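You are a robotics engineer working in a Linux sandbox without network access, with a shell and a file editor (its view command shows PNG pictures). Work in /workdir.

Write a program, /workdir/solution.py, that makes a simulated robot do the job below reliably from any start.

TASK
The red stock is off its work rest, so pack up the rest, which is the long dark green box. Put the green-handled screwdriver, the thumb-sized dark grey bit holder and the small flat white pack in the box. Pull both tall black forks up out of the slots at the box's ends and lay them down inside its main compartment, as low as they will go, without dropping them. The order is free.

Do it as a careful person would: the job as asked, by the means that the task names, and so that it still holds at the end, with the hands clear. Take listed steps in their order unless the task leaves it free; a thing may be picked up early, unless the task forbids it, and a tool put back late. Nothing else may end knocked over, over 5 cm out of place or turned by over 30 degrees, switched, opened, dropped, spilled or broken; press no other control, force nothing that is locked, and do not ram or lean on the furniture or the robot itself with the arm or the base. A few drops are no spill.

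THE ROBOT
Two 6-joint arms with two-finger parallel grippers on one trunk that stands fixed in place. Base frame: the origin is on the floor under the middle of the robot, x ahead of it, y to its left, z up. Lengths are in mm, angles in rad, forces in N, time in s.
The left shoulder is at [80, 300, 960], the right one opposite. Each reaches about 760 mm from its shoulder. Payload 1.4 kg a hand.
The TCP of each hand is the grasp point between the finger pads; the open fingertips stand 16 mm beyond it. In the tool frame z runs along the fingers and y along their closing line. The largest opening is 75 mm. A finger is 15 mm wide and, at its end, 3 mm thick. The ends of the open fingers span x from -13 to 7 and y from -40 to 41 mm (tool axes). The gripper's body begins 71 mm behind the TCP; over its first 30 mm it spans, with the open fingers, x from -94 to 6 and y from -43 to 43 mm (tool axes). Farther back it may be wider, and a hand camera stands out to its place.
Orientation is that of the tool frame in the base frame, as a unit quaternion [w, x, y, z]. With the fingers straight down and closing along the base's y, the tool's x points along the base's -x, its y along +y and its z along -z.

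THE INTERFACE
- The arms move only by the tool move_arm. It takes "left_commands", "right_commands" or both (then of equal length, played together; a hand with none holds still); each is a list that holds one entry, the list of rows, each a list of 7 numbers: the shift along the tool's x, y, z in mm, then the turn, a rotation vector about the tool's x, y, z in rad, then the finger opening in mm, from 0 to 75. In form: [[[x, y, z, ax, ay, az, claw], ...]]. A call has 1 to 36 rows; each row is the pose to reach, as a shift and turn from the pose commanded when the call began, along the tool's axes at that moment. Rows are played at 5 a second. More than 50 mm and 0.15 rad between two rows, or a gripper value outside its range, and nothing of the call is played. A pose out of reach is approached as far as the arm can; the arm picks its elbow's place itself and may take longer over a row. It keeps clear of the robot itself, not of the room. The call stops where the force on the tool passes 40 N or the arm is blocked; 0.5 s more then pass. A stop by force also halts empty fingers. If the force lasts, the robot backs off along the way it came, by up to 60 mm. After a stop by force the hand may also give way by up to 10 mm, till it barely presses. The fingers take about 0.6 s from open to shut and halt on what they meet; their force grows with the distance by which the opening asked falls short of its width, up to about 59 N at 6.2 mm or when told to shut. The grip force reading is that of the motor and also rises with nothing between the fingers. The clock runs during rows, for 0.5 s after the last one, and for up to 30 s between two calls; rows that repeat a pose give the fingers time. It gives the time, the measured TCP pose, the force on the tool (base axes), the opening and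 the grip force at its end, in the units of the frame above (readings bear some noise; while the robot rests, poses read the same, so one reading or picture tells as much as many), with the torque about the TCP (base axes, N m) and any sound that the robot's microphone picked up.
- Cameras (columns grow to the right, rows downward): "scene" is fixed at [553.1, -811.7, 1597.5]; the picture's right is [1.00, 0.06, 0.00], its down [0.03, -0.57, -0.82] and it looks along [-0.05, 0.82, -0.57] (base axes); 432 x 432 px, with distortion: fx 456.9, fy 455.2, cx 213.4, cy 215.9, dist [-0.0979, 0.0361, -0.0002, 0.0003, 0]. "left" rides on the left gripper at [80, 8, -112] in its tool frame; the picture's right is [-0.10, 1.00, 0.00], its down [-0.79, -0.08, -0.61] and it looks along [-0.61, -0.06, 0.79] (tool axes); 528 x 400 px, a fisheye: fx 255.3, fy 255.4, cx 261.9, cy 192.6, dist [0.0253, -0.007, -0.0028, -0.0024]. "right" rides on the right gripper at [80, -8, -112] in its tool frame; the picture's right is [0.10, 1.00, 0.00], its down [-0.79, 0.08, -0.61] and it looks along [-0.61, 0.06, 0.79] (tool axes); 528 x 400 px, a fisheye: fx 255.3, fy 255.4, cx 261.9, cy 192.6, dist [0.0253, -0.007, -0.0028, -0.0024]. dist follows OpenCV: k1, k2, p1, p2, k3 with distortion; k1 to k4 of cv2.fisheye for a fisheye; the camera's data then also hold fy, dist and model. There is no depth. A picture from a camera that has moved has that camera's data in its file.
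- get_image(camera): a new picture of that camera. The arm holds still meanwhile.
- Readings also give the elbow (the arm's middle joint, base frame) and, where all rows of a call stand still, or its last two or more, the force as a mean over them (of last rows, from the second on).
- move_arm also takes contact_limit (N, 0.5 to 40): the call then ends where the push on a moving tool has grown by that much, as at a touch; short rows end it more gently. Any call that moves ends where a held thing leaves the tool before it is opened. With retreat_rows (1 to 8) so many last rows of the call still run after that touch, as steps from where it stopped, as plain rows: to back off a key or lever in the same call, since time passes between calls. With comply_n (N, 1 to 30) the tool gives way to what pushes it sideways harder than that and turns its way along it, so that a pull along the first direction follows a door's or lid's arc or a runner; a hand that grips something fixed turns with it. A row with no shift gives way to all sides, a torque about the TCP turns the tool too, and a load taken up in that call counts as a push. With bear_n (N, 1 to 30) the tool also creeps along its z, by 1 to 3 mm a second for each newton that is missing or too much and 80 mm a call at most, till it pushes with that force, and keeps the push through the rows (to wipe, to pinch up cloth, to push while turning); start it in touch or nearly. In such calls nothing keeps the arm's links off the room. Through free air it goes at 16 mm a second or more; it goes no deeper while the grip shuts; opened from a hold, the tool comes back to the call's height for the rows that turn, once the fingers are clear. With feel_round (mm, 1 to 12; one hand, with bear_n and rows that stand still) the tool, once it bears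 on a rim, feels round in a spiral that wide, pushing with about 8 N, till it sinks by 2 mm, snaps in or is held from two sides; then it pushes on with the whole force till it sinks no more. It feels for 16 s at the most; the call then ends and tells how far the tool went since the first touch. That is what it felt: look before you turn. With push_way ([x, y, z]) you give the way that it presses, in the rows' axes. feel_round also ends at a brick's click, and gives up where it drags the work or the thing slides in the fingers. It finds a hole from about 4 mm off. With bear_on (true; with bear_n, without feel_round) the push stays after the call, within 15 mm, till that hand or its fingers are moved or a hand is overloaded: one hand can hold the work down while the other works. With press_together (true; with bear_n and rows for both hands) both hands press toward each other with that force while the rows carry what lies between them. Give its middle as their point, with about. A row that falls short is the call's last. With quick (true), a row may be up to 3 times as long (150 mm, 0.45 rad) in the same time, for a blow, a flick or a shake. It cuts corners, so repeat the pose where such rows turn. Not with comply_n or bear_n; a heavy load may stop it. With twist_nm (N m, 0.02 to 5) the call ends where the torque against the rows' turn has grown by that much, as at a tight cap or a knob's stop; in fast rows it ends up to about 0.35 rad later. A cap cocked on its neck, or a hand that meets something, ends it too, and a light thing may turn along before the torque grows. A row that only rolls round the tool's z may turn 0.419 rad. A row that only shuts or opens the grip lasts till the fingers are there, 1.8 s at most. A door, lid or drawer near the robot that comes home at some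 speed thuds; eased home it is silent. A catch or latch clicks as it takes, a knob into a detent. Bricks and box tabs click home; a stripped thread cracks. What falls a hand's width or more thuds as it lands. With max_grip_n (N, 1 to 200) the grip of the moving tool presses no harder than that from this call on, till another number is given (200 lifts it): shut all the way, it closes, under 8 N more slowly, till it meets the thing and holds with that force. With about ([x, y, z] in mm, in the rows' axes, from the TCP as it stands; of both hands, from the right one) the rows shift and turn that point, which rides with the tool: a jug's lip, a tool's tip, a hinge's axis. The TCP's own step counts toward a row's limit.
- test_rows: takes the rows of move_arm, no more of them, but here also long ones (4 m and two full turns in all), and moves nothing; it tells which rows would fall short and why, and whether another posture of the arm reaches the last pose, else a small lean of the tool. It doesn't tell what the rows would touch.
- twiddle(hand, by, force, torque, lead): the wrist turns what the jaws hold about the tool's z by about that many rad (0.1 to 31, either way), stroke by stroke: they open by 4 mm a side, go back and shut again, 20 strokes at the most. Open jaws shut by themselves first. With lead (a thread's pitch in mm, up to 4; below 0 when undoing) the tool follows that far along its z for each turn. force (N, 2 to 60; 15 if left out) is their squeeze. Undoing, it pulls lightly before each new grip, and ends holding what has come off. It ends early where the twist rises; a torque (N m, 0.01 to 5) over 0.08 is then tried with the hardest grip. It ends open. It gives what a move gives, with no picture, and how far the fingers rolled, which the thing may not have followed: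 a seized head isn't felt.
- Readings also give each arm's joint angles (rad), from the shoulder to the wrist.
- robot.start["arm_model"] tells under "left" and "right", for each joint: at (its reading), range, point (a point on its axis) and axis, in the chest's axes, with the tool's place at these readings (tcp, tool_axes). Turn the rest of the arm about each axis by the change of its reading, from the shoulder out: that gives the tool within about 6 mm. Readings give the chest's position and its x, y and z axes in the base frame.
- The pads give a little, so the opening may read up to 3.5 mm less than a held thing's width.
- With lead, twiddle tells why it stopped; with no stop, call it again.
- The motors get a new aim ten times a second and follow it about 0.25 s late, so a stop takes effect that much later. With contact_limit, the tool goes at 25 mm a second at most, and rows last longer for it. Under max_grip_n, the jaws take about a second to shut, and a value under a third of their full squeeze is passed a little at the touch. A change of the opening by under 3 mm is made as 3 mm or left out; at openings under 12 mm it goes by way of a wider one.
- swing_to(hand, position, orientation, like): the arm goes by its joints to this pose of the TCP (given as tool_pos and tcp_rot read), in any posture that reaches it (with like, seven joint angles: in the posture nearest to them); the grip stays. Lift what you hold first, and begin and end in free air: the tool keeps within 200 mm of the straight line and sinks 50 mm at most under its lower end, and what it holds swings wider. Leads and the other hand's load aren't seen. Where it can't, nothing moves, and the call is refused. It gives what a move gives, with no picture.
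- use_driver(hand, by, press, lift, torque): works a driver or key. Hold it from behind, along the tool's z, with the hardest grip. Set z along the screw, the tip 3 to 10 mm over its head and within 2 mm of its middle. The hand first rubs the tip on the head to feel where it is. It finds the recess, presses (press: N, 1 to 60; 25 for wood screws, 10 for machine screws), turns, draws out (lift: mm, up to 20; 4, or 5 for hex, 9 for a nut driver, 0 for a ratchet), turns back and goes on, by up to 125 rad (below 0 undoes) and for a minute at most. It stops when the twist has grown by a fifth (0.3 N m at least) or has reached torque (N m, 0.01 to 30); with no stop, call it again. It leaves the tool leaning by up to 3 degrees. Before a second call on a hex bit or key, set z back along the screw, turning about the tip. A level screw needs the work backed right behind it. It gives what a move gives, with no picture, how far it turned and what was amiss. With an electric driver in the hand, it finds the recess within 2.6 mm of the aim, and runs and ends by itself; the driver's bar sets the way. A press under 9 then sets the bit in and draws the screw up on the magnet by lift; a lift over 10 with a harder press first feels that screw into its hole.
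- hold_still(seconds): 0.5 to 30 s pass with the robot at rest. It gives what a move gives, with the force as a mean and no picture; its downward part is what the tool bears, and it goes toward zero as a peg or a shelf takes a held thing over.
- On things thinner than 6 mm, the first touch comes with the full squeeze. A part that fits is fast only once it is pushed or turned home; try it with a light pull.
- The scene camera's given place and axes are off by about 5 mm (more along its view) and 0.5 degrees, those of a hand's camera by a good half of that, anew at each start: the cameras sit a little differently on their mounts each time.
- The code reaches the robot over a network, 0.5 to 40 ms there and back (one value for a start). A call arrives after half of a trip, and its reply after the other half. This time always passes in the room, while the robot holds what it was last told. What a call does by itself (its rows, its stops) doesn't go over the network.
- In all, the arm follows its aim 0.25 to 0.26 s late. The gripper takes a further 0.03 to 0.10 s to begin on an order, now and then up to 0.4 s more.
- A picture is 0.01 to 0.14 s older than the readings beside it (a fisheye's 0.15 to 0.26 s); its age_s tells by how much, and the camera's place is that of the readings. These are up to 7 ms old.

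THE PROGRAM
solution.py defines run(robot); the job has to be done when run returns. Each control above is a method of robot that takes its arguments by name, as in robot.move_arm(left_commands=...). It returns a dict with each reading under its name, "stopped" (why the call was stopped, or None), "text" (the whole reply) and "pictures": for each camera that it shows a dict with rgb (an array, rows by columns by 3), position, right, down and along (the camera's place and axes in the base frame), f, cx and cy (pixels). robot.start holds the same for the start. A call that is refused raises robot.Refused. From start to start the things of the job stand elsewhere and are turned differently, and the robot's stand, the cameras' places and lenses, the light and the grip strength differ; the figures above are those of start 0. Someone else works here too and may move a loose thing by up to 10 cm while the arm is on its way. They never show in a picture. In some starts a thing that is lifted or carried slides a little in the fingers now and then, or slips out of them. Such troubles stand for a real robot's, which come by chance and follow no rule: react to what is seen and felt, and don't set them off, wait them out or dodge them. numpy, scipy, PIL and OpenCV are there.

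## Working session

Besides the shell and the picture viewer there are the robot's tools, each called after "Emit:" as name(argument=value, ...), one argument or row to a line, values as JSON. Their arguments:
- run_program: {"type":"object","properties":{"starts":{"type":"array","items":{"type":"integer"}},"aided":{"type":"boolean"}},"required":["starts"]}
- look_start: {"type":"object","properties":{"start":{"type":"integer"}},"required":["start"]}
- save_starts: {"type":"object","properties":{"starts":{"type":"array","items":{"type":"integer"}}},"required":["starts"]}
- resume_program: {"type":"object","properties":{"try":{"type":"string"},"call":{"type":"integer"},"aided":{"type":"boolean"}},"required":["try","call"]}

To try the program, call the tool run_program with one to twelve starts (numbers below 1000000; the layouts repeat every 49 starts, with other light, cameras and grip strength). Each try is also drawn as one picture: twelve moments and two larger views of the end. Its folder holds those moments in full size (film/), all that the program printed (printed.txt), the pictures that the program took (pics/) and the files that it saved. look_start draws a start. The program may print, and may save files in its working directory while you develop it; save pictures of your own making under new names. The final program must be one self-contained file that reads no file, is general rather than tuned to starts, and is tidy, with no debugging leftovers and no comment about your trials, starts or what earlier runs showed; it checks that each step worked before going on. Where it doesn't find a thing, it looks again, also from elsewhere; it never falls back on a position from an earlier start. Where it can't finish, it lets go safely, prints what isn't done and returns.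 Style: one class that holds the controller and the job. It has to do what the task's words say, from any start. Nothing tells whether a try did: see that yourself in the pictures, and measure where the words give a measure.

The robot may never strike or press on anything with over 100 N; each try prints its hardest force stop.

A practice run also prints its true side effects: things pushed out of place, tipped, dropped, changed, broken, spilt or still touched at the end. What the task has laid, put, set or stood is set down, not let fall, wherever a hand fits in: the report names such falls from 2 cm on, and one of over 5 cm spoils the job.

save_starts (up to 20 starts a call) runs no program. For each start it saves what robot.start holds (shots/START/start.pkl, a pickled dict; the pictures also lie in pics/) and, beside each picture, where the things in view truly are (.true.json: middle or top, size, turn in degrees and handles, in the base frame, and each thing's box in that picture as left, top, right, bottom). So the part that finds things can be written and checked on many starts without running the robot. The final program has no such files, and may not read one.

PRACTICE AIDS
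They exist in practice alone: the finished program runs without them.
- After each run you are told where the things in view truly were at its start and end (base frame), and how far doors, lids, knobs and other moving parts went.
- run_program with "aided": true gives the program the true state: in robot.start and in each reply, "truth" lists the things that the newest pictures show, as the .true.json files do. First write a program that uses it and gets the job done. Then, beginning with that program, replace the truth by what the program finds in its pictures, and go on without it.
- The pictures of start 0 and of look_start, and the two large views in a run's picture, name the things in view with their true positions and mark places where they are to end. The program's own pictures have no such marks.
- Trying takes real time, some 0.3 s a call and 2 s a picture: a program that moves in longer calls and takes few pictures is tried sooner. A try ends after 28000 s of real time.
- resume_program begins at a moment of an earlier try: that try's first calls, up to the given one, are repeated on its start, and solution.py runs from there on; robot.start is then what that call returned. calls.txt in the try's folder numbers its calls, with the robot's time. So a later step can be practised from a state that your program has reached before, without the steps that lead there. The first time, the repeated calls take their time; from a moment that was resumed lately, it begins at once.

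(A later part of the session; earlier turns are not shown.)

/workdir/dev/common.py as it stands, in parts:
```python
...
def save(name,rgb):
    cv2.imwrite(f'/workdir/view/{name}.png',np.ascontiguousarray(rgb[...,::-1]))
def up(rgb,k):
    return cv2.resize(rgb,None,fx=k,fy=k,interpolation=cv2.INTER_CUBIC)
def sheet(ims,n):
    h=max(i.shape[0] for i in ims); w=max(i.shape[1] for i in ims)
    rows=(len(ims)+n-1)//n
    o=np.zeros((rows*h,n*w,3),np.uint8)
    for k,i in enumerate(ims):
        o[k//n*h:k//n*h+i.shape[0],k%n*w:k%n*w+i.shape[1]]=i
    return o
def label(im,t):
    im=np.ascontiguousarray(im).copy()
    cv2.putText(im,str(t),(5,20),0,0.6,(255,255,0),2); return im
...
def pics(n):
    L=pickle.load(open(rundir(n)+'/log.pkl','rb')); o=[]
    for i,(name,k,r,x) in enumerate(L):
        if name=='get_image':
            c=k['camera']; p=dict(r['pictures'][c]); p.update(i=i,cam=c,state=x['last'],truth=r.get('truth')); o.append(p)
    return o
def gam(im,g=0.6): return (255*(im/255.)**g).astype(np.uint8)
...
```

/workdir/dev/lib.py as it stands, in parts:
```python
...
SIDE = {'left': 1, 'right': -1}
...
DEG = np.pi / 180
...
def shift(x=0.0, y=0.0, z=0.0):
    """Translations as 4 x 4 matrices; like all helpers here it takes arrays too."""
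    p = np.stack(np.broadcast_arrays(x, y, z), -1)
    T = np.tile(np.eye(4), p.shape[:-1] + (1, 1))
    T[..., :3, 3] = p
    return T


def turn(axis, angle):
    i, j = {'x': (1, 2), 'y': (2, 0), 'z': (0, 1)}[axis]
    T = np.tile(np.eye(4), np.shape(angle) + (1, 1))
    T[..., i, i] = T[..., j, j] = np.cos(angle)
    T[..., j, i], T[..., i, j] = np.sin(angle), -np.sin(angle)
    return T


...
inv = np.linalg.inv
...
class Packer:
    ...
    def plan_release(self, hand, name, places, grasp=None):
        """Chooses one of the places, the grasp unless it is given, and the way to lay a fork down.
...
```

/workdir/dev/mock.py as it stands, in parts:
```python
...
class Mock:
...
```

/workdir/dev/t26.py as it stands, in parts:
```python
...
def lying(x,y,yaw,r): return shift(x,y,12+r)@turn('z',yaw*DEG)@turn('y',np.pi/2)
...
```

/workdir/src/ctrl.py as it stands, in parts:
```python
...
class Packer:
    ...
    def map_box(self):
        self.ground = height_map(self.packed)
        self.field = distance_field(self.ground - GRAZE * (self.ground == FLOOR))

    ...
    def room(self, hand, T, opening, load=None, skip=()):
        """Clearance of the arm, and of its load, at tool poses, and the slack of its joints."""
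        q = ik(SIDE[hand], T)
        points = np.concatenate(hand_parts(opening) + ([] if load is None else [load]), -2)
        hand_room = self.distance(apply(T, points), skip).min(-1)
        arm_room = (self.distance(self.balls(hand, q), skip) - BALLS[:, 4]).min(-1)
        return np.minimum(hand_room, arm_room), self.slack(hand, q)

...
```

```bash
cd /workdir; cat dev/exp5.py dev/debug.py dev/common.py dev/replay.py dev/mockrun.py dev/mock.py; ls runs runs/014*
```

```text
TRUE = {'screwdriver': 'green hex driver', 'bit holder': 'grey bit holder', 'pack': 'white patch pack'}


class Aided(Debug):
    def find_item(self, name):
        self.look('scene')
        t = self.truth(TRUE[name]); c = np.array(t['centre'])
        c[:2] += self.box[:2, 3] - self.truth('range box')['centre'][:2]
        x, y, _ = (inv(self.box) @ shift(*c))[:3, 3]
        hand = 'left' if c[1] > 0 else 'right'
        self.park(OTHER[hand])
        views = [self.vantage(hand, (-300, y + k, 260), (-220, y, 0)) for k in (-70, 70)]
        if name == 'screwdriver':
            return self.refine_item(name, views, shift(c[0] + 31, c[1], 912.5) @ turn('z', np.pi) @ turn('y', np.pi / 2))
        return self.refine_item(name, views, shift(c[0], c[1], 900) @ turn('z', (t['yaw'] + 90) * DEG) @ SHAPES[name]['lies'][0][0])

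    def refine_item(self, name, views, pose):
        attitude, edges = SHAPES[name]['lies'][0]
        ground = pose @ inv(attitude)
        spin = 0 if name == 'bit holder' else 1
        seen = self.hunt(views, ground, edges, (15, 15, 0, 0, 0, 0.5 * spin), size=64)
        seen, share = self.fit(views, seen, edges, (3, 3, 1, 0, 0, 0.1 * spin), (4, 2))
        self.note('refine', name, share, to_twist(inv(ground) @ seen) * [1, 1, 1, 57.3, 57.3, 57.3])
        return seen @ attitude

    def keep_out(self):
        self.blocks = dict(strip=(self.box @ shift(-220), np.array([85, 400, 55])), left=(self.box @ shift(0, 700), np.array([300, 350, 100])), right=(self.box @ shift(0, -750), np.array([300, 350, 100])))

    def survey(p):
        p.note('box', p.find_box(), to_twist(p.box))
        p.keep_out()
        for h in SIDE:
            T = p.pose(h); p.play(h, [shift(-15, 0, max(1010 - T[2, 3], 0)) @ T])
        p.park('right')
        views, share = p.calibrate()
        p.note('cal', share, to_twist(p.box), {k: np.r_[e[:6] / DEG, e[6:9]] for k, e in p.error.items()})
        p.keep_out()
        p.find_cans([v for v, e in zip(views, inv(p.box) @ p.eyes(views)) if e[0, 3] > -340])
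        p.note('cans', {k: (T[:3, 3], np.arctan2(T[1, 2], T[0, 2]) / DEG) for k, T in p.packed.items()})


def run(robot):
    p = Aided(robot)
    try:
        if robot.start['time'] > 1:
            p.restore('010_*', 50)
            p.packed = {'degreaser': shift(24.8, 1.6, 38) @ turn('z', 26 * DEG) @ turn('y', np.pi / 2), 'oil can': shift(0, 112.5, 42.9) @ turn('z', -93 * DEG) @ turn('y', np.pi / 2)}
            p.keep_out(); p.map_box()
        else:
            p.survey()
        p.pack_item('screwdriver')
        for name in FORKS:
            p.pack_fork(name)
        p.pack_item('pack')
        p.pack_item('bit holder')
        for hand in SIDE:
            p.park(hand)
    except Exception:
        traceback.print_exc()
    p.dump()


import copy, pickle, time, traceback
np.set_printoptions(precision=1, suppress=True, linewidth=200)


class Debug(Packer):
    def __init__(self, robot):
        self.log = [('start', {}, robot.start, None)]
        self.clock = time.time()
        self.notes = {}
        super().__init__(robot)

    def call(self, name, **arguments):
        reply = super().call(name, **arguments)
        self.log.append((name, arguments, reply, dict(last={a: b for a, b in self.state.items() if a not in ('pictures', 'truth')},
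                        error={h: e.copy() for h, e in self.error.items()}, box=self.box.copy(), blocks=dict(self.blocks), own=self.own())))
        head = '%3d %4.0fs' % (len(self.log) - 1, time.time() - self.clock)
        if name == 'move_arm':
            h = 'left' if 'left_commands' in arguments else 'right'
            odd = [l for l in reply['text'].split('\n') if not l.startswith(('time', 'left_', 'right_', 'chest', 'left joints', 'right joints'))]
            print(head, h[0], 'n', len(arguments[h + '_commands'][0]), 'at', (inv(self.box) @ self.pose(h))[:3, 3], 'q', np.round(self.joints(h) / DEG), 'F', reply[h + '_wrist_force'],
                  'w', reply[h + '_grip_width'], reply[h + '_grip_force'], reply['stopped'] or '', odd or '')
        else:
            print(head, name, arguments)
        return reply

    def own(self):
        return copy.deepcopy({k: v for k, v in self.__dict__.items() if k not in ('robot', 'state', 'log', 'clock', 'notes', 'field', 'ground')})

    def restore(self, folder, call):
        import glob
        x = pickle.load(open(glob.glob(f'/workdir/runs/{folder}/log.pkl')[0], 'rb'))
        self.log = x[:call + 1]
        x = x[min(call + 1, len(x) - 1)][3]
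        self.__dict__.update(x.get('own') or {k: x[k] for k in ('error', 'box', 'blocks')})
        self.map_box()

    def where(self, *names):
        truth = next(r['truth'] for _, _, r, _ in self.log[::-1] if r.get('truth'))
        box = np.array(self.truth('range box')['centre']) * [1, 1, 0] + [0, 0, 900]
        for t in truth:
            if any(n in t['name'] for n in names):
                print('   = %-20s' % t['name'], np.array(t['centre']) - (box if 'box' not in t['name'] else 0), {k: t[k] for k in ('yaw', 'tilt', 'foot_top_z', 'now') if k in t})

    def note(self, name, *values):
        self.notes.setdefault(name, []).append((len(self.log) - 1,) + values)
        print('   #', name, *values)

    def truth(self, name):
        for _, _, reply, _ in self.log[::-1]:
            for t in reply.get('truth') or []:
                if name in t['name']:
                    return t

    def dump(self):
        pickle.dump(self.log, open('log.pkl', 'wb'))
        pickle.dump(self.notes, open('notes.pkl', 'wb'))
import pickle, json, glob, os, numpy as np, cv2
def starts():
    return sorted(int(os.path.basename(p)) for p in glob.glob('/workdir/shots/*') if os.path.exists(p+'/start.pkl'))
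def load(s):
    d=pickle.load(open(f'/workdir/shots/{s}/start.pkl','rb'))
    T={}
    for c in ['scene','left','right']:
        for t in json.load(open(f'/workdir/shots/{s}/pics/000_{c}.true.json'))['things']:
            T.setdefault(t['name'],t)
    return d,T
def save(name,rgb):
    cv2.imwrite(f'/workdir/view/{name}.png',np.ascontiguousarray(rgb[...,::-1]))
def up(rgb,k):
    return cv2.resize(rgb,None,fx=k,fy=k,interpolation=cv2.INTER_CUBIC)
def sheet(ims,n):
    h=max(i.shape[0] for i in ims); w=max(i.shape[1] for i in ims)
    rows=(len(ims)+n-1)//n
    o=np.zeros((rows*h,n*w,3),np.uint8)
    for k,i in enumerate(ims):
        o[k//n*h:k//n*h+i.shape[0],k%n*w:k%n*w+i.shape[1]]=i
    return o
def label(im,t):
    im=np.ascontiguousarray(im).copy()
    cv2.putText(im,str(t),(5,20),0,0.6,(255,255,0),2); return im
def rundir(n):
    n,_,s=str(n).partition(':'); return sorted(glob.glob(f'/workdir/runs/{int(n):03d}_'+(f'start{s}' if s else '*')))[0]
def log(n): return pickle.load(open(rundir(n)+'/log.pkl','rb'))
def pics(n):
    L=pickle.load(open(rundir(n)+'/log.pkl','rb')); o=[]
    for i,(name,k,r,x) in enumerate(L):
        if name=='get_image':
            c=k['camera']; p=dict(r['pictures'][c]); p.update(i=i,cam=c,state=x['last'],truth=r.get('truth')); o.append(p)
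    return o
def gam(im,g=0.6): return (255*(im/255.)**g).astype(np.uint8)
def grid(im,x0,y0,sx,sy,step=20):
    im=np.ascontiguousarray(im).copy()
    for x in range(-1000,1400,step):
        u=int(round((x-x0)/sx))
        if 0<=u<im.shape[1]: im[::4,u]=(255,0,0); cv2.putText(im,str(x),(u+1,10),0,0.35,(255,255,0))
        u=int(round((x-y0)/sy))
        if 0<=u<im.shape[0]: im[u,::4]=(255,0,0); cv2.putText(im,str(x),(0,u-1),0,0.35,(255,255,0))
    return im
import time
from common import *
from lib import *
np.set_printoptions(precision=1,suppress=True,linewidth=200)
class Still:
    """answers get_image from given pictures"""
    def __init__(s,start): s.start=start; s.pics=start['pictures']
    def hold_still(s,**k): return {}
    def get_image(s,camera): return dict(pictures={camera:s.pics[camera]})
def viewof(p,pic):
    p.state=pic['state']; p.robot.pics={pic['cam']:pic}; return p.look(pic['cam'])
def show(p):
    for c,w in p.error.items(): print('  ',c,w[:6]/DEG,'mount',w[6:9],w[9:]/DEG)
def twist(T): return to_twist(T)*[1,1,1,1/DEG,1/DEG,1/DEG]
def overlay(p,v,pose,edges,k=2,im=None,col=(255,0,0),g=.6):
    im=up(gam(v['rgb'],g),k) if im is None else im
    px,out,seen=silhouette(v,inv(p.eyes([v])[0])@pose,edges)
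    for u in ((px[seen]+.5)*k-.5): cv2.circle(im,tuple(np.round(u).astype(int).tolist()),k//2,col,-1)
    return im
def tint(v):
    im=gam(v['rgb']).copy(); im[v['mask']==0,0]=160; return im
import sys,os; sys.path.insert(0,'/workdir/dev')
from mock import *
from t26 import lying
g={}; exec(compile(open('/workdir/solution.py').read(),'/workdir/solution.py','exec'),g)
class M(g['Aided']):
    def survey(p):
        p.box=shift(*p.truth('range box')['centre'][:2],900); p.keep_out()
        for h in SIDE: p.state[h+'_joint angles']=p.robot.st[h+'_joint angles']=list(np.insert(PARKED,2,0))
        p.packed={'degreaser':lying(24.8,1.6,26,26),'oil can':lying(0,112.5,-93,30.5)}; p.map_box()
    def look(p,c): return None
    def where(p,*a): pass
    def fit(p,views,pose,*a,**k): return pose,1.
    def hunt(p,views,pose,*a,**k): return pose
    def grip(p,hand,opening,**k):
        w=super().grip(hand,opening,**k)
        if opening==0: w=p.state[hand+'_grip_width']=p.expect
        return w
    def take(p,hand,name,pose,grasp,*a):
        p.expect=np.ptp(SHAPES[name]['outer']@grasp[:3,1])-1; return super().take(hand,name,pose,grasp,*a)
    def call(p,name,**k):
        r=g['Packer'].call(p,name,**k); return r
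    def follow(p,hand,path,*a,**k):
        c,s=p.room(hand,np.array(path),p.width(hand),p.load(hand),['strip']); print('   follow',hand,np.round(c).astype(int),'slack %.0f'%s.min(),'%.0fs'%(time.time()-p.clock)); return super().follow(hand,path,*a,**k)
    def dump(p): pass
import time
g['Aided']=M
for n in sys.argv[1:]: print('START',n); g['run'](Mock(int(n)))
"""kinematic stand-in for the robot: checks rows, plays them exactly"""
import sys; sys.path.insert(0,'/workdir/dev')
from lib import *
from common import load
class Mock:
    class Refused(Exception): pass
    def __init__(s,n):
        d,T=load(n); s.start=dict(d,truth=list(T.values())); s.st={k:v for k,v in d.items() if k!='pictures'}
    def reply(s): return dict(s.st,stopped=None,text='time')
    def hold_still(s,**k): return s.reply()
    def get_image(s,camera): return dict(pictures={camera:s.start['pictures'][camera]},text='taken')
    def move_arm(s,**k):
        h='left' if 'left_commands' in k else 'right'; R=np.array(k[h+'_commands'][0]); assert len(R)<=36
        T=fk(SIDE[h],np.array(s.st[h+'_joint angles'])[JOINTS])@from_twist(np.r_[np.zeros((1,6)),R[:,:6]])
        d=to_twist(inv(T[:-1])@T[1:]); assert np.linalg.norm(d[:,:3],axis=1).max()<50 and np.linalg.norm(d[:,3:],axis=1).max()<.15,d
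        q=ik(SIDE[h],T); assert (q>RANGE[:,0]).all() and (q<RANGE[:,1]).all() and (q[:,2]>BEND).all(),q/DEG
        s.st[h+'_joint angles']=list(np.insert(q[-1],2,0)); s.st[h+'_grip_width']=max(R[-1,6],20); return s.reply()
if __name__=='__main__':
    g={}; exec(compile(open('/workdir/solution.py').read(),'/workdir/solution.py','exec'),g)
    import os; os.chdir('/tmp')
    for n in sys.argv[1:]: g['run'](Mock(int(n)))
runs:
003_start13
005_start0
006_start0
007_start14
008_start14
009_start11
009_start14
009_start5
010_start14
011_start14
012_start14
013_start14
014_start11
014_start14

runs/014_start11:
calls.txt
film
film.png
log.pkl
notes.pkl
pics
printed.txt
solution.py

runs/014_start14:
calls.txt
film
film.png
log.pkl
notes.pkl
pics
printed.txt
solution.py
```

```bash
cd /workdir; sed -n '/# item pack/,$p' runs/014_start14/printed.txt | cut -c1-200 | head -90
```

```text
   # item pack right -11.71038172021813 [ -64.5   37.    16.8    6.9  -66.6 -165.2    9.3   12.7    4.5    1.   -17.9]
210  582s r n 3 at [-270.3 -270.8  158.2] q [ 19.   6.  82.  77.  97. 108.] F [-0.4, 0.7, -2.4] w 40.0 0.0  
211  589s r n 12 at [-204.3 -245.   106.2] q [ 30.  30.  63.  75. 126.  71.] F [-4.0, -3.3, -3.6] w 40.0 0.0  
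212  590s hold_still {'seconds': 0.7}
213  591s get_image {'camera': 'right'}
   # refine pack 0.6538461538461539 [ 6.8  0.3 -0.4  0.  -0.   0.3]
214  592s r n 4 at [-204.9 -241.5   89.4] q [ 30.  30.  67.  72. 126.  71.] F [1.4, 1.2, 1.9] w 40.0 0.0  
215  593s r n 3 at [-201.9 -242.9   78.6] q [ 30.  30.  69.  69. 126.  72.] F [-1.1, -0.8, -0.5] w 40.0 0.0  
216  594s r n 3 at [-200.2 -244.8   69.6] q [ 30.  30.  71.  67. 126.  71.] F [1.0, 1.5, 2.0] w 40.0 0.0  
217  595s r n 4 at [-198.7 -245.4   58.1] q [ 29.  31.  73.  65. 126.  72.] F [-1.9, -1.6, 0.7] w 40.0 0.1  
218  596s r n 4 at [-198.  -246.    45.4] q [ 29.  31.  75.  63. 126.  72.] F [-0.6, 2.1, 1.0] w 40.0 0.1  
219  599s r n 3 at [-197.9 -246.6   43. ] q [ 29.  31.  75.  63. 126.  72.] F [-2.0, -1.5, -0.3] w 13.1 26.6  
220  603s r n 4 at [-200.5 -246.1   49.5] q [ 29.  31.  74.  64. 125.  71.] F [0.5, -0.5, -2.9] w 13.1 26.4  
221  605s r n 5 at [-202.6 -243.7   68.8] q [ 30.  30.  71.  67. 125.  71.] F [0.8, -0.3, -2.0] w 13.1 26.5  
222  607s r n 3 at [-204.4 -240.    79.6] q [ 30.  29.  70.  69. 125.  72.] F [2.3, 0.8, -1.7] w 13.1 26.3  
223  609s r n 3 at [-207.9 -238.8   93.2] q [ 31.  29.  67.  73. 125.  72.] F [-2.9, -3.2, -3.2] w 13.1 26.3  
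224  610s r n 3 at [-211.7 -236.6  102.6] q [ 31.  29.  64.  75. 125.  72.] F [-3.9, -2.9, -3.2] w 13.1 26.2  
225  612s r n 3 at [-213.7 -234.3  112. ] q [ 31.  30.  61.  78. 125.  72.] F [-3.4, -3.5, -2.6] w 13.1 26.9  
226  614s r n 4 at [-216.5 -232.5  120.7] q [ 32.  30.  59.  80. 125.  73.] F [-4.5, -5.4, -4.7] w 13.1 26.5  
227  627s r n 12 at [ -81.  -188.5  150. ] q [20. 41. 43. 50. 87. 18.] F [-5.5, -1.2, -2.1] w 13.1 26.5  
228  628s hold_still {'seconds': 0.7}
229  629s get_image {'camera': 'right'}
230  630s get_image {'camera': 'scene'}
   # check box 0.6157407407407407 [-0.1  0.2 -0.   0.   0.  -0. ]
231  632s r n 5 at [ -78.3 -186.9  125.8] q [20. 42. 47. 47. 86. 19.] F [-2.4, -1.6, -1.0] w 13.1 26.8  
232  634s r n 3 at [ -80.4 -183.7  118.9] q [20. 42. 47. 47. 86. 19.] F [9.5, 2.4, 5.4] w 13.1 26.0  
233  637s r n 4 at [ -80.8 -182.4  109.5] q [20. 43. 47. 47. 86. 18.] F [-2.5, -1.2, 0.9] w 13.1 26.2  
234  640s r n 4 at [ -77.6 -180.4   94.7] q [20. 46. 44. 49. 87. 19.] F [-7.7, -3.7, -1.2] w 13.1 25.9  
235  642s r n 4 at [ -74.7 -178.3   90.6] q [21. 48. 40. 51. 89. 19.] F [-7.7, -4.0, -1.2] w 13.1 27.2  
236  645s r n 5 at [ -67.5 -174.6   89.1] q [21. 50. 38. 51. 90. 18.] F [-4.3, -3.0, 3.7] w 13.1 26.8  
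237  648s r n 5 at [ -61.9 -170.8   88.4] q [21. 53. 34. 52. 88. 18.] F [-9.6, -4.8, 3.7] w 13.1 26.3  
238  652s r n 5 at [ -60.3 -171.8   87.1] q [21. 53. 34. 52. 87. 18.] F [-2.5, -2.6, 8.4] w 13.1 26.4  
239  655s r n 5 at [ -60.8 -171.4   85.1] q [21. 53. 35. 51. 87. 18.] F [0.0, -2.5, 13.3] w 13.1 25.8  
Traceback (most recent call last):
  File "solution.py", line 1265, in run
    p.pack_item('pack')
    ~~~~~~~~~~~^^^^^^^^
  File "solution.py", line 1142, in pack_item
    self.lower(hand, self.box @ plan['rest'] @ plan['grasp'])
    ~~~~~~~~~~^^^^^^^^^^^^^^^^^^^^^^^^^^^^^^^^^^^^^^^^^^^^^^^
  File "solution.py", line 891, in lower
    raise Trouble('something is in the way in the box')
<run_path>.Trouble: something is in the way in the box
```

View /workdir/runs/014_start14/film.png

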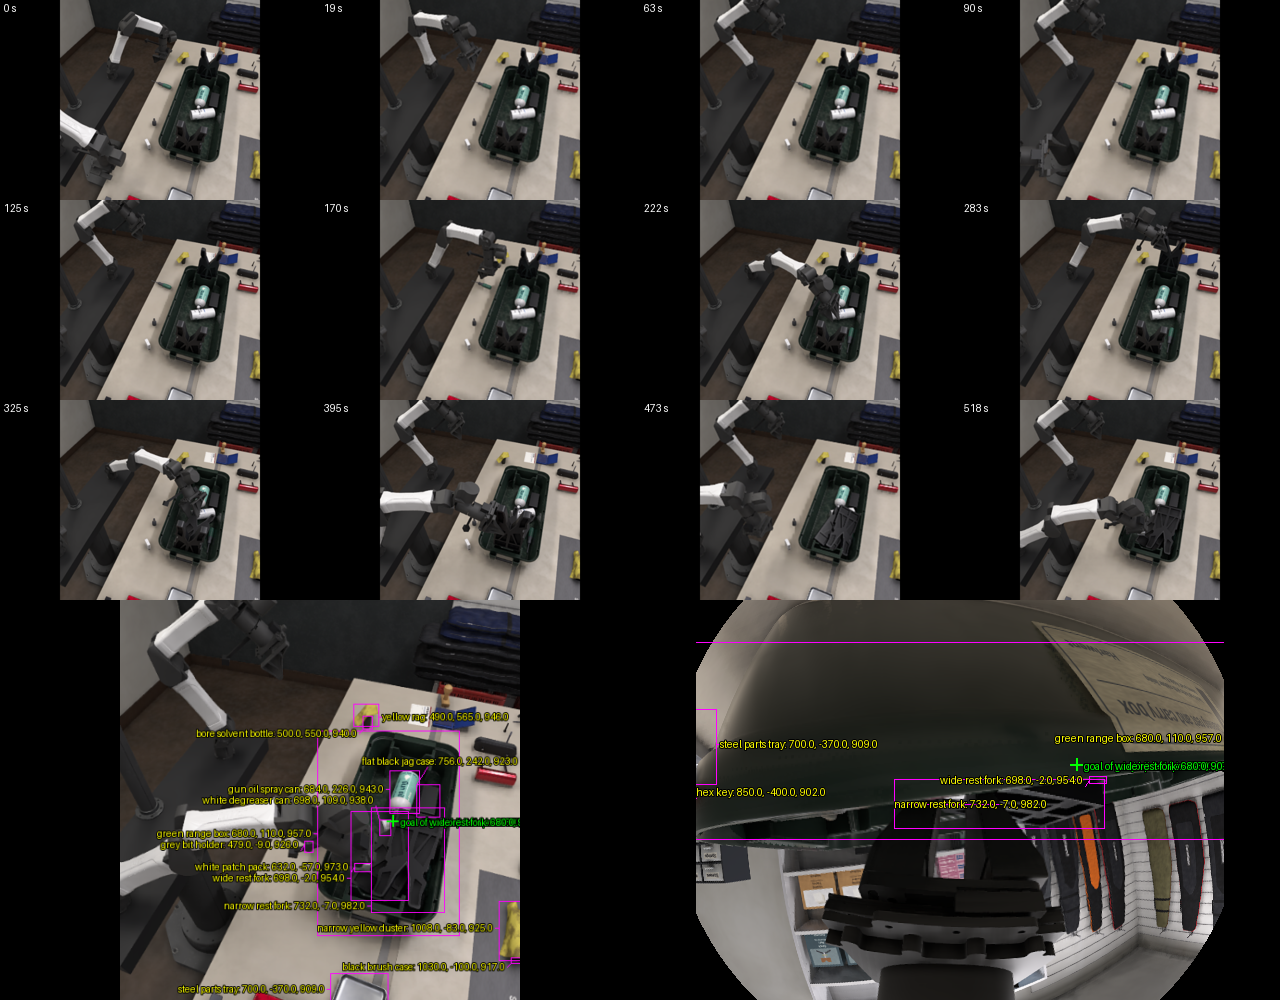

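```bash
cd /workdir; grep -n -E "^   = |# release|# held|# item" runs/014_start14/printed.txt | cut -c1-220; cd dev; cat > t32.py <<'E'
from common import *
P=pics('14:14')
for p in P[-14:]:
    print(p['i'],p['cam'])
for t in P[-6]['truth']:
    if 'fork' in t['name'] or 'driver' in t['name']: print(t)
E
python t32.py; cat study.py | head -80
```

```text
61:   # item screwdriver left -16.19978161207875 [-35.5  -0.6   6.3   6.9   3.7 -91.7  82.4  -8.8 -43.    9.1   0. ]
104:   = green hex driver     [  93. -133.   23.] {'yaw': 174.0, 'tilt': 92, 'foot_top_z': [904.0, 942.0]}
105:   = green range box      [680. 110. 957.] {'yaw': -90.0, 'tilt': 0, 'foot_top_z': [900.0, 1015.0]}
106:   = grey bit holder      [-201. -119.   26.] {'yaw': 80.0, 'tilt': 0, 'foot_top_z': [900.0, 952.0]}
107:   = white patch pack     [-187. -253.   25.] {'yaw': 45.0, 'tilt': 0, 'foot_top_z': [900.0, 950.0]}
108:   = white degreaser can  [18. -3. 38.] {'yaw': -64.0, 'tilt': 90, 'foot_top_z': [902.0, 973.0]}
109:   = oil spray button     [ 0. 36. 42.] {'now': -0.0}
110:   = degreaser cap        [65. 20. 38.] {'yaw': -64.0, 'tilt': 90, 'foot_top_z': [902.0, 974.0]}
111:   = gun oil spray can    [  4. 116.  42.] {'yaw': -3.0, 'tilt': 90, 'foot_top_z': [907.0, 977.0]}
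112:   = crumpled foil wad    [370. -10.  28.] {'yaw': -90.0, 'tilt': 0, 'foot_top_z': [900.0, 956.0]}
113:   # release wide fork left 1.0 -84.74127117857327 [  4.8 144.4  39.1  21.8  23.5   4.   -3.8  19.8  -4.8] [[  20.  -110.    52.9]]
114:   # release wide fork left -1.0 -281.96356593739534 [  1.5 122.4  42.   -2.6  18.4   4.9  -6.7  15.2 -21.3] [[-10.  -95.   57.5]]
137:   # held 0.5391304347826087 [-1.3  0.2 -2.1  0.   0.1 -0.2]
138:   # release wide fork left 1.0 -84.66374489707347 [  4.6 159.8  25.9  42.8  23.9   4.    2.3  16.5  -8.4] [[  20.  -110.    52.9]]
139:   # release wide fork left -1.0 -684.7533637607294 [  1.6 123.1  42.    8.1  19.7   4.   -5.3  -2.1  -2.6] [[-10.  -95.   57.5]]
154:   = green range box      [680. 110. 957.] {'yaw': -90.0, 'tilt': 0, 'foot_top_z': [900.0, 1015.0]}
155:   = narrow rest fork     [  -2. -259.  165.] {'yaw': -90.0, 'tilt': 0, 'foot_top_z': [950.0, 1181.0]}
156:   = wide rest fork       [  33. -111.   76.] {'yaw': -33.0, 'tilt': 73, 'foot_top_z': [912.0, 1040.0]}
166:   = green range box      [680. 110. 957.] {'yaw': -90.0, 'tilt': 0, 'foot_top_z': [900.0, 1015.0]}
167:   = narrow rest fork     [  -2. -259.  165.] {'yaw': -90.0, 'tilt': 0, 'foot_top_z': [950.0, 1181.0]}
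168:   = wide rest fork       [  15. -118.   54.] {'yaw': -103.0, 'tilt': 74, 'foot_top_z': [912.0, 995.0]}
178:   = green hex driver     [  93. -133.   23.] {'yaw': 174.0, 'tilt': 92, 'foot_top_z': [904.0, 942.0]}
179:   = green range box      [680. 110. 957.] {'yaw': -90.0, 'tilt': 0, 'foot_top_z': [900.0, 1015.0]}
180:   = narrow rest fork     [  -2. -259.  165.] {'yaw': -90.0, 'tilt': 0, 'foot_top_z': [950.0, 1181.0]}
181:   = wide rest fork       [  15. -118.   54.] {'yaw': -103.0, 'tilt': 74, 'foot_top_z': [912.0, 995.0]}
182:   = white degreaser can  [19. -3. 38.] {'yaw': -64.0, 'tilt': 90, 'foot_top_z': [903.0, 973.0]}
183:   = oil spray button     [ 0. 36. 43.] {'now': -0.0}
184:   = degreaser cap        [65. 20. 38.] {'yaw': -64.0, 'tilt': 90, 'foot_top_z': [903.0, 973.0]}
185:   = gun oil spray can    [  4. 116.  43.] {'yaw': -3.0, 'tilt': 90, 'foot_top_z': [908.0, 977.0]}
186:   = crumpled foil wad    [370. -10.  28.] {'yaw': -90.0, 'tilt': 0, 'foot_top_z': [900.0, 956.0]}
188:   # release narrow fork right 1.0 -121.8231918645839 [  2.  104.1  33.2   7.6  25.3  13.1  20.7  21.2  22.9] [[ -10.  -115.    78.1]]
189:   # release narrow fork right -1.0 -118.78808331641066 [  3.7 101.5  35.1  17.7  27.3   4.   -7.4  17.5   3.1] [[ 10.  -85.   86.9]]
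212:   # held 0.3695652173913043 [-4.7  0.1 -1.8 -0.1  0.1 -0.3]
213:   # release narrow fork right 1.0 -219.90376100715798 [  2.   40.   25.1 -17.8  16.4   4.   13.   -0.2  -4.4] [[ -10.  -115.    78.1]]
214:   # release narrow fork right -1.0 -119.1074291596019 [ 3.4 79.9 22.  -7.8 26.9  4.  -6.6 16.5  5.8] [[ 10.  -85.   86.9]]
228:   = green range box      [680. 110. 957.] {'yaw': -90.0, 'tilt': 0, 'foot_top_z': [900.0, 1015.0]}
229:   = narrow rest fork     [ 25. -98. 110.] {'yaw': 152.0, 'tilt': 106, 'foot_top_z': [944.0, 1076.0]}
230:   = wide rest fork       [  15. -118.   53.] {'yaw': -93.0, 'tilt': 76, 'foot_top_z': [912.0, 995.0]}
240:   = green range box      [680. 110. 957.] {'yaw': -90.0, 'tilt': 0, 'foot_top_z': [900.0, 1015.0]}
241:   = narrow rest fork     [  48. -114.   66.] {'yaw': 152.0, 'tilt': 99, 'foot_top_z': [915.0, 1017.0]}
242:   = wide rest fork       [   7. -116.   54.] {'yaw': -28.0, 'tilt': 85, 'foot_top_z': [912.0, 997.0]}
252:   = green hex driver     [  94. -133.   23.] {'yaw': 176.0, 'tilt': 92, 'foot_top_z': [904.0, 942.0]}
253:   = green range box      [680. 110. 957.] {'yaw': -90.0, 'tilt': 0, 'foot_top_z': [900.0, 1015.0]}
254:   = narrow rest fork     [  48. -114.   66.] {'yaw': 152.0, 'tilt': 99, 'foot_top_z': [915.0, 1017.0]}
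255:   = wide rest fork       [   7. -116.   54.] {'yaw': -28.0, 'tilt': 85, 'foot_top_z': [912.0, 997.0]}
256:   = white degreaser can  [18. -2. 38.] {'yaw': -63.0, 'tilt': 90, 'foot_top_z': [902.0, 974.0]}
257:   = oil spray button     [ 0. 36. 43.] {'now': -0.0}
258:   = degreaser cap        [64. 22. 38.] {'yaw': -63.0, 'tilt': 90, 'foot_top_z': [902.0, 974.0]}
259:   = gun oil spray can    [  4. 116.  43.] {'yaw': -3.0, 'tilt': 90, 'foot_top_z': [908.0, 977.0]}
270:   # item pack right -11.71038172021813 [ -64.5   37.    16.8    6.9  -66.6 -165.2    9.3   12.7    4.5    1.   -17.9]
173 right
174 scene
181 right
182 scene
190 right
191 scene
199 right
200 scene
201 scene
205 right
209 right
213 right
229 right
230 scene
{'name': 'green hex driver', 'centre': [774.0, -23.0, 923.0], 'size': [25.0, 25.0, 142.0], 'yaw': 176.0, 'tilt': 92, 'foot_top_z': [904.0, 942.0]}
{'name': 'narrow rest fork', 'centre': [728.0, -4.0, 966.0], 'size': [25.0, 112.0, 231.0], 'yaw': 152.0, 'tilt': 99, 'foot_top_z': [915.0, 1017.0]}
{'name': 'wide rest fork', 'centre': [687.0, -6.0, 954.0], 'size': [25.0, 112.0, 218.0], 'yaw': -28.0, 'tilt': 85, 'foot_top_z': [912.0, 997.0]}
import sys,time; sys.path.insert(0,'../src')
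exec(open('../src/base.py').read()+open('../src/model.py').read())
np.set_printoptions(precision=1,suppress=True,linewidth=200)
CELL=2.5; LO=np.array([-200,-370,0.]); SH=(160,296,76)
def world(extra=None):
    x,y=np.meshgrid(*[LO[i]+CELL*np.arange(SH[i]) for i in (0,1)],indexing='ij'); H=box_height(x,y)
    for c,yaw,l0,l1,r in (((18,-3),26,-52,76,26),((4,116),87,-69,69,30.5),((4,116),87,-88,0,9)):
        a=np.array([np.cos(yaw*DEG),np.sin(yaw*DEG)]); s=(x-c[0])*a[0]+(y-c[1])*a[1]; t=-(x-c[0])*a[1]+(y-c[1])*a[0]
        H=np.where((s>l0)&(s<l1)&(abs(t)<r),np.maximum(H,12+(30.5 if r==9 else r)+np.sqrt(np.maximum(r*r-t*t,0))),H)
    z=CELL*np.arange(SH[2]); solid=z<H[...,None]
    return (ndimage.distance_transform_edt(~solid)-ndimage.distance_transform_edt(solid)+solid-0.5).astype(np.float32)*CELL
SDF=world()
def dist(P):
    g=(P-LO)/CELL; c=np.clip(g,0,np.array(SH)-1)
    d=ndimage.map_coordinates(SDF,np.moveaxis(c,-1,0),order=1)
    return np.minimum(np.hypot(np.maximum(d,0),CELL*np.linalg.norm(g-c,axis=-1))+np.minimum(d,0),P[...,2])
def hand(g): return np.concatenate([PALM,FINGER+[0,g/2,0],(FINGER+[0,g/2,0])*[1,-1,1]])
def check(side,B,T,g,blocks=()):
    q=ik(side,B@T); bad=np.isnan(q).any(-1); q=np.nan_to_num(q)
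    lim=np.minimum(q-RANGE[:,0],RANGE[:,1]-q); lim[...,2]=np.minimum(lim[...,2],(q[...,2]-BEND-15*DEG))
    L=inv(B)@np.stack(links(side,q),-3); L[...,3,:,:]=T
    C=(L[...,BALLS[:,0].astype(int),:3,:]@np.c_[BALLS[:,1:4],np.ones(len(BALLS))][...,None])[...,0]
    P=np.concatenate([apply(T,hand(g)),C],-2); d=dist(P)
    for b in blocks: d=np.minimum(d,block_distance(*b,P))
    d[...,-len(BALLS):]-=BALLS[:,4]
    return d.min(-1),np.where(bad,-60,lim.min(-1)/DEG-5)
def search(score,lo,hi,n=300,rounds=14,seed=0):
    rng=np.random.default_rng(seed); lo,hi=np.array(lo,float),np.array(hi,float)
    X=rng.uniform(lo,hi,(4*n,len(lo))); S=score(X)
    for _ in range(rounds):
        k=np.argsort(-S)[:n//8]; X,S=X[k],S[k]
        N=np.clip(X[rng.integers(len(X)//2,size=n)]+0.8*(X[rng.integers(len(X),size=n)]-X[rng.integers(len(X),size=n)])+rng.normal(size=(n,len(lo)))*(hi-lo)*.01,lo,hi)
        X,S=np.r_[X,N],np.r_[S,score(N)]
    return X[S.argmax()],S.max()
def fork_pts(name):
    h=np.array(FORKS[name],float); o=along(np.r_[h,h[-2::-1]*[-1,1]],12)
    return np.concatenate([np.c_[o[:,0],np.full(len(o),s*12.5),o[:,1]] for s in (-1,1)])
def study(bx,by,side,name,way,base,pull,verbose=False):
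    B=shift(bx,by,900); L=FORKS[name][-3][1]; ys=253 if name[0]=='w' else -260
    S=shift(-2,ys,50); FP=fork_pts(name)
    rest=shift(-2,-237 if way>0 else -237+L,base+12.5)@turn('x',-way*np.pi/2)
    blocks=[] if base>20 else [(shift(-2,-260 if ys>0 else 253,165),np.array([56,12.5,116]))]
    floor=[(shift(-2,-128,24.5),np.array([56,109,12.5]))] if base>20 else []
    def score(X,show=False):
        u,w,d,p0,p2,u2,dy=X[:,:7].T
        G=shift(-w,0,u)@turn('y',-(90-d)*DEG)@DOWN
        tilt=lambda a:shift(54,0,base)@turn('y',a*DEG)@shift(-54,0,-base)@rest
        F1=shift(y=dy)@tilt(p0); T1=F1@G
        c1,m1=check(side,B,T1,25,blocks+floor)
        edge=apply(tilt(p2),np.c_[np.full(len(u),-55),np.full(len(u),way*12.5),u2][:,None])[:,0]
        T2=from_twist(np.c_[0*X[:,:3],X[:,7:10]*DEG])@T1; T2[:,:3,3]=edge; T2=T2@shift(3,-way*37.5,-16)
        c2,m2=check(side,B,T2,75,blocks+floor)
        T3=T2@shift(z=-25); c3,m3=check(side,B,T3,75,blocks+floor)
        cf=np.min([block_distance(*b,apply(F1,FP)).min(-1) for b in blocks],0) if blocks else 99+0*u
        c=np.min([c1,c2,c3,cf],0); m=np.min([m1,m2,m3],0)
        gp=apply(G,PALM); body=np.maximum(abs(gp[...,0])-56,gp[...,2]-L)
        c=np.minimum(c,body.min(-1))
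        if pull:
            c4,m4=check(side,B,S@G,75); c5,m5=check(side,B,shift(z=80)@S@G,25); c=np.min([c,c4,c5],0); m=np.min([m,m4,m5],0)
        if show: print(bx,by,side,name,way,base,'pull' if pull else 'hand','u,w,d,p0,p2,u2,dy,rot',X[0],'c %.1f m %.1f'%(c[0],m[0]),'drop %.0f'%(56*np.sin(p2[0]*DEG)+12.5*np.cos(p2[0]*DEG)-12.5),'tool z',T2[0,:3,2].round(2).tolist(),flush=True)
        return -p2+4*np.minimum(c-7,0)+2*np.minimum(m,0)-0.05*np.linalg.norm(X[:,7:10],axis=1)
    x,s=search(score,[70,20,-10,25,3,60,0,-25,-25,-25],[190,45,60,80,50,185,.1,25,25,25]); score(x[None],True)
if __name__=='__main__':
  for bx,by in ((680,110),(630,-40),(680,-90),(680,160),(680,10),(630,110)):
    study(bx,by,1,'wide fork',1,12,True)
    study(bx,by,-1,'narrow fork',1,37,True)
    study(bx,by,-1,'narrow fork',-1,45,True)
    study(bx,by,-1,'narrow fork',1,12,True)
    study(bx,by,1,'wide fork',1,37,True)
    print()
```

```bash
cd /workdir
cd dev; cat t26.py; cat > t33.py <<'E'
import sys,time
from mock import *
from t26 import lying
np.set_printoptions(precision=1,suppress=True,linewidth=200)
class P(Packer):
    def note(s,*a): s.last=a
for bx,by in [((680,110),(630,-40),(680,-90),(680,160)),((680,10),(630,110),(630,60))][int(sys.argv[1])]:
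  p=P(Mock(14)); p.box=shift(bx,by,900)
  p.packed={'degreaser':lying(24.8-7,1.6+14,26,26),'oil can':lying(-20,112.5,-93,30.5)}; p.map_box()
  for c in (-13,):
    rest=shift(c,-224,24.5)@turn('x',-np.pi/2)
    for hand in SIDE:
        plan=p.plan_release(hand,'wide fork',(rest[None],np.zeros(1)))
        X=p.last[5]
        tip=rest@shift(45,12.5,218)
        out=[]
        for a,dy in ((30,-30),(30,0),(15,0),(0,0)):
            T=p.box@shift(0,dy,5)@shift(*tip[:3,3])@turn('x',-a*DEG)@shift(*-tip[:3,3])@inv(p.box)@plan['touch']
            out.append(np.array(p.room(hand,T,25.)).round())
        print(bx,by,c,hand,'value %.0f'%plan['value'],X,'touch',np.array(p.room(hand,plan['touch'],25.)).round(),'free',np.array(p.room(hand,plan['free'],75.)).round(),*out,flush=True)
E
(OMP_NUM_THREADS=1 python t33.py 0 > /tmp/a.txt &  OMP_NUM_THREADS=1 python t33.py 1 > /tmp/b.txt; wait); cat /tmp/a.txt /tmp/b.txt; pip list 2>/dev/null | head -30
```

```text
from replay import *
import sys
def lying(x,y,yaw,r): return shift(x,y,12+r)@turn('z',yaw*DEG)@turn('y',np.pi/2)
def truepose(name,T):
    t=T[{'screwdriver':'green hex driver','bit holder':'grey bit holder','pack':'white patch pack'}[name]]; c=t['centre']
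    if name=='screwdriver': return shift(c[0]+31,c[1],912.5)@turn('y',-np.pi/2)
    return shift(c[0],c[1],900)@turn('z',(t['yaw']+90)*DEG)@SHAPES[name]['lies'][0][0]
def desc(T): z=T[:3,2]; return '%s axis az %4.0f el %3.0f'%(np.round(T[:3,3]),np.arctan2(z[1],z[0])/DEG,np.arcsin(z[2]*.999)/DEG)
if __name__=='__main__':
  for n in [14,11,9,0,3,37][int(sys.argv[1])::2]:
    d,T=load(n); p=Packer(Still(d)); p.box=shift(*T['green range box']['centre'][:2],900)
    p.packed={'degreaser':lying(24.8,1.6,26,26),'oil can':lying(0,112.5,-93,30.5)}; p.map_box()
    wide=shift(20,-110,52)@turn('x',15*DEG)@turn('x',-np.pi/2)@shift(z=-100)
    p.spared={'wide fork':wide}
    for name in sys.argv[2:]:
        if name!='screwdriver':
            p.packed.update({'wide fork':wide,'narrow fork':shift(-8,0,28)@wide}); p.spared={}; p.standing={}; p.map_box()
        pose=truepose(name,T)
        for hand in SIDE:
            t=time.time(); P=p.plan_item(hand,name,pose); X=P['X']; A=pose@P['grasp']; B=p.box@P['rest']@P['grasp']
            print(n,p.box[:2,3],name[:4],hand[0],'%4.0f'%P['value'],'along %3.0f depth %1.0f fall %2.0f w %2.0f'%(X[2],X[3],X[9],P['width']),desc(P['rest']),'pick tilt %2.0f place tilt %2.0f'%(np.arccos(-A[2,2])/DEG,np.arccos(-B[2,2])/DEG),'room',np.round(p.room(hand,B,P['width']+14)),'%.0fs'%(time.time()-t),flush=True)
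680 110 -13 left value -33 [  0.6 151.1  35.3  18.2  42.2  26.8 -12.5  17.7  -3.3] touch [ 9. 15.] free [9. 6.] [-1. -7.] [-1. -5.] [13.  6.] [12. 15.]
680 110 -13 right value -121 [ 0.5 40.  38.2 -5.5 38.9  4.   2.6 -0.6  8.9] touch [-2. 25.] free [-3. 41.] [ 27. -47.] [ 27. -54.] [ 17. -33.] [ 1. 24.]
630 -40 -13 left value -34 [  0.3 148.8  35.6  19.9  42.2  28.1 -15.8  14.4 -15.4] touch [9. 5.] free [9. 4.] [ -2. -14.] [ -2. -13.] [13. -3.] [11.  5.]
630 -40 -13 right value -21 [  0.2 149.7  36.6 -16.9  45.8  14.1   3.   22.4  20. ] touch [20. 44.] free [9. 7.] [16. 16.] [16. -4.] [20. 28.] [23. 44.]
680 -90 -13 left value -128 [  0.  140.7  42.    1.7  15.    4.    1.1  -1.1   0.5] touch [-4.  9.] free [-4. 14.] [ -4. -12.] [ -4. -11.] [-4.  1.] [-4.  9.]
680 -90 -13 right value -30 [  0.3 142.2  34.3 -14.9  43.9  25.1   1.3  14.7   8.4] touch [14. 37.] free [9. 5.] [12. 10.] [ 12. -18.] [17. 21.] [17. 36.]
680 160 -13 left value -31 [  0.8 152.   35.3  19.2  44.3  24.8 -13.1  19.   -2. ] touch [14. 19.] free [9. 5.] [ 5. -3.] [ 5. -1.] [18. 10.] [18. 19.]
680 160 -13 right value -124 [ 0.5 54.5 38.6 -7.6 15.   4.   0.  -0.1  0. ] touch [-4. 38.] free [-4. 39.] [-4. 13.] [-4. 14.] [-4. 26.] [-4. 38.]
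680 10 -13 left value -45 [  0.1 152.5  35.3  19.8  40.   30.7 -21.2  14.6 -10.3] touch [ 5. 10.] free [7. 1.] [-10. -11.] [-10. -10.] [7. 1.] [5. 9.]
680 10 -13 right value -32 [  0.2  40.   37.3 -13.1  44.2  27.1   3.6  14.2   3.8] touch [12. 36.] free [9. 6.] [ 31. -36.] [ 39. -43.] [4. 7.] [12. 35.]
630 110 -13 left value -19 [  0.9 151.3  34.9  18.1  53.5  12.3  -7.6  22.2   2.5] touch [26. 12.] free [9. 6.] [15. -5.] [11. -2.] [27.  7.] [30. 12.]
630 110 -13 right value -30 [  0.4  40.   35.  -17.   43.2  23.4  -0.5  19.5  -2.2] touch [ 9. 46.] free [8. 7.] [ 24. -38.] [ 37. -46.] [-0. 13.] [11. 45.]
630 60 -13 left value -22 [  1.  151.4  34.9  18.7  50.5  15.6 -11.1  21.   -3.8] touch [22.  9.] free [9. 5.] [14. -9.] [ 8. -7.] [25.  2.] [26.  9.]
630 60 -13 right value -30 [  0.8 147.1  34.9 -17.5  44.5  24.6   0.6  14.3   9.9] touch [16. 29.] free [9. 5.] [ 14. -42.] [ 14. -50.] [ 17. -28.] [19. 28.]
```

```bash
cd /workdir/dev; cat > t34.py <<'E'
from common import *
P={p['i']:p for p in pics('14:14')}
print([(i,p['cam']) for i,p in P.items()])
ims=[]
ks=list(P)
for i in ks:
    if 135<i<202:
        p=P[i]
        im=gam(p['rgb'],.55)
        if p['cam']=='scene': im=up(im[150:350,170:434-2],2)
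        ims.append(label(im,i))
save('a',sheet(ims[-12:],3))
E
python t34.py
```

```text
[(1, 'scene'), (7, 'left'), (10, 'left'), (13, 'left'), (16, 'left'), (19, 'left'), (22, 'left'), (25, 'left'), (29, 'right'), (32, 'right'), (35, 'right'), (38, 'right'), (41, 'right'), (44, 'right'), (47, 'right'), (49, 'scene'), (50, 'scene'), (53, 'left'), (56, 'left'), (60, 'left'), (78, 'left'), (79, 'scene'), (86, 'left'), (95, 'left'), (96, 'scene'), (100, 'left'), (116, 'left'), (117, 'scene'), (120, 'left'), (121, 'scene'), (129, 'left'), (130, 'scene'), (138, 'left'), (139, 'scene'), (147, 'left'), (148, 'scene'), (153, 'right'), (169, 'right'), (170, 'scene'), (173, 'right'), (174, 'scene'), (181, 'right'), (182, 'scene'), (190, 'right'), (191, 'scene'), (199, 'right'), (200, 'scene'), (201, 'scene'), (205, 'right'), (209, 'right'), (213, 'right'), (229, 'right'), (230, 'scene')]
```

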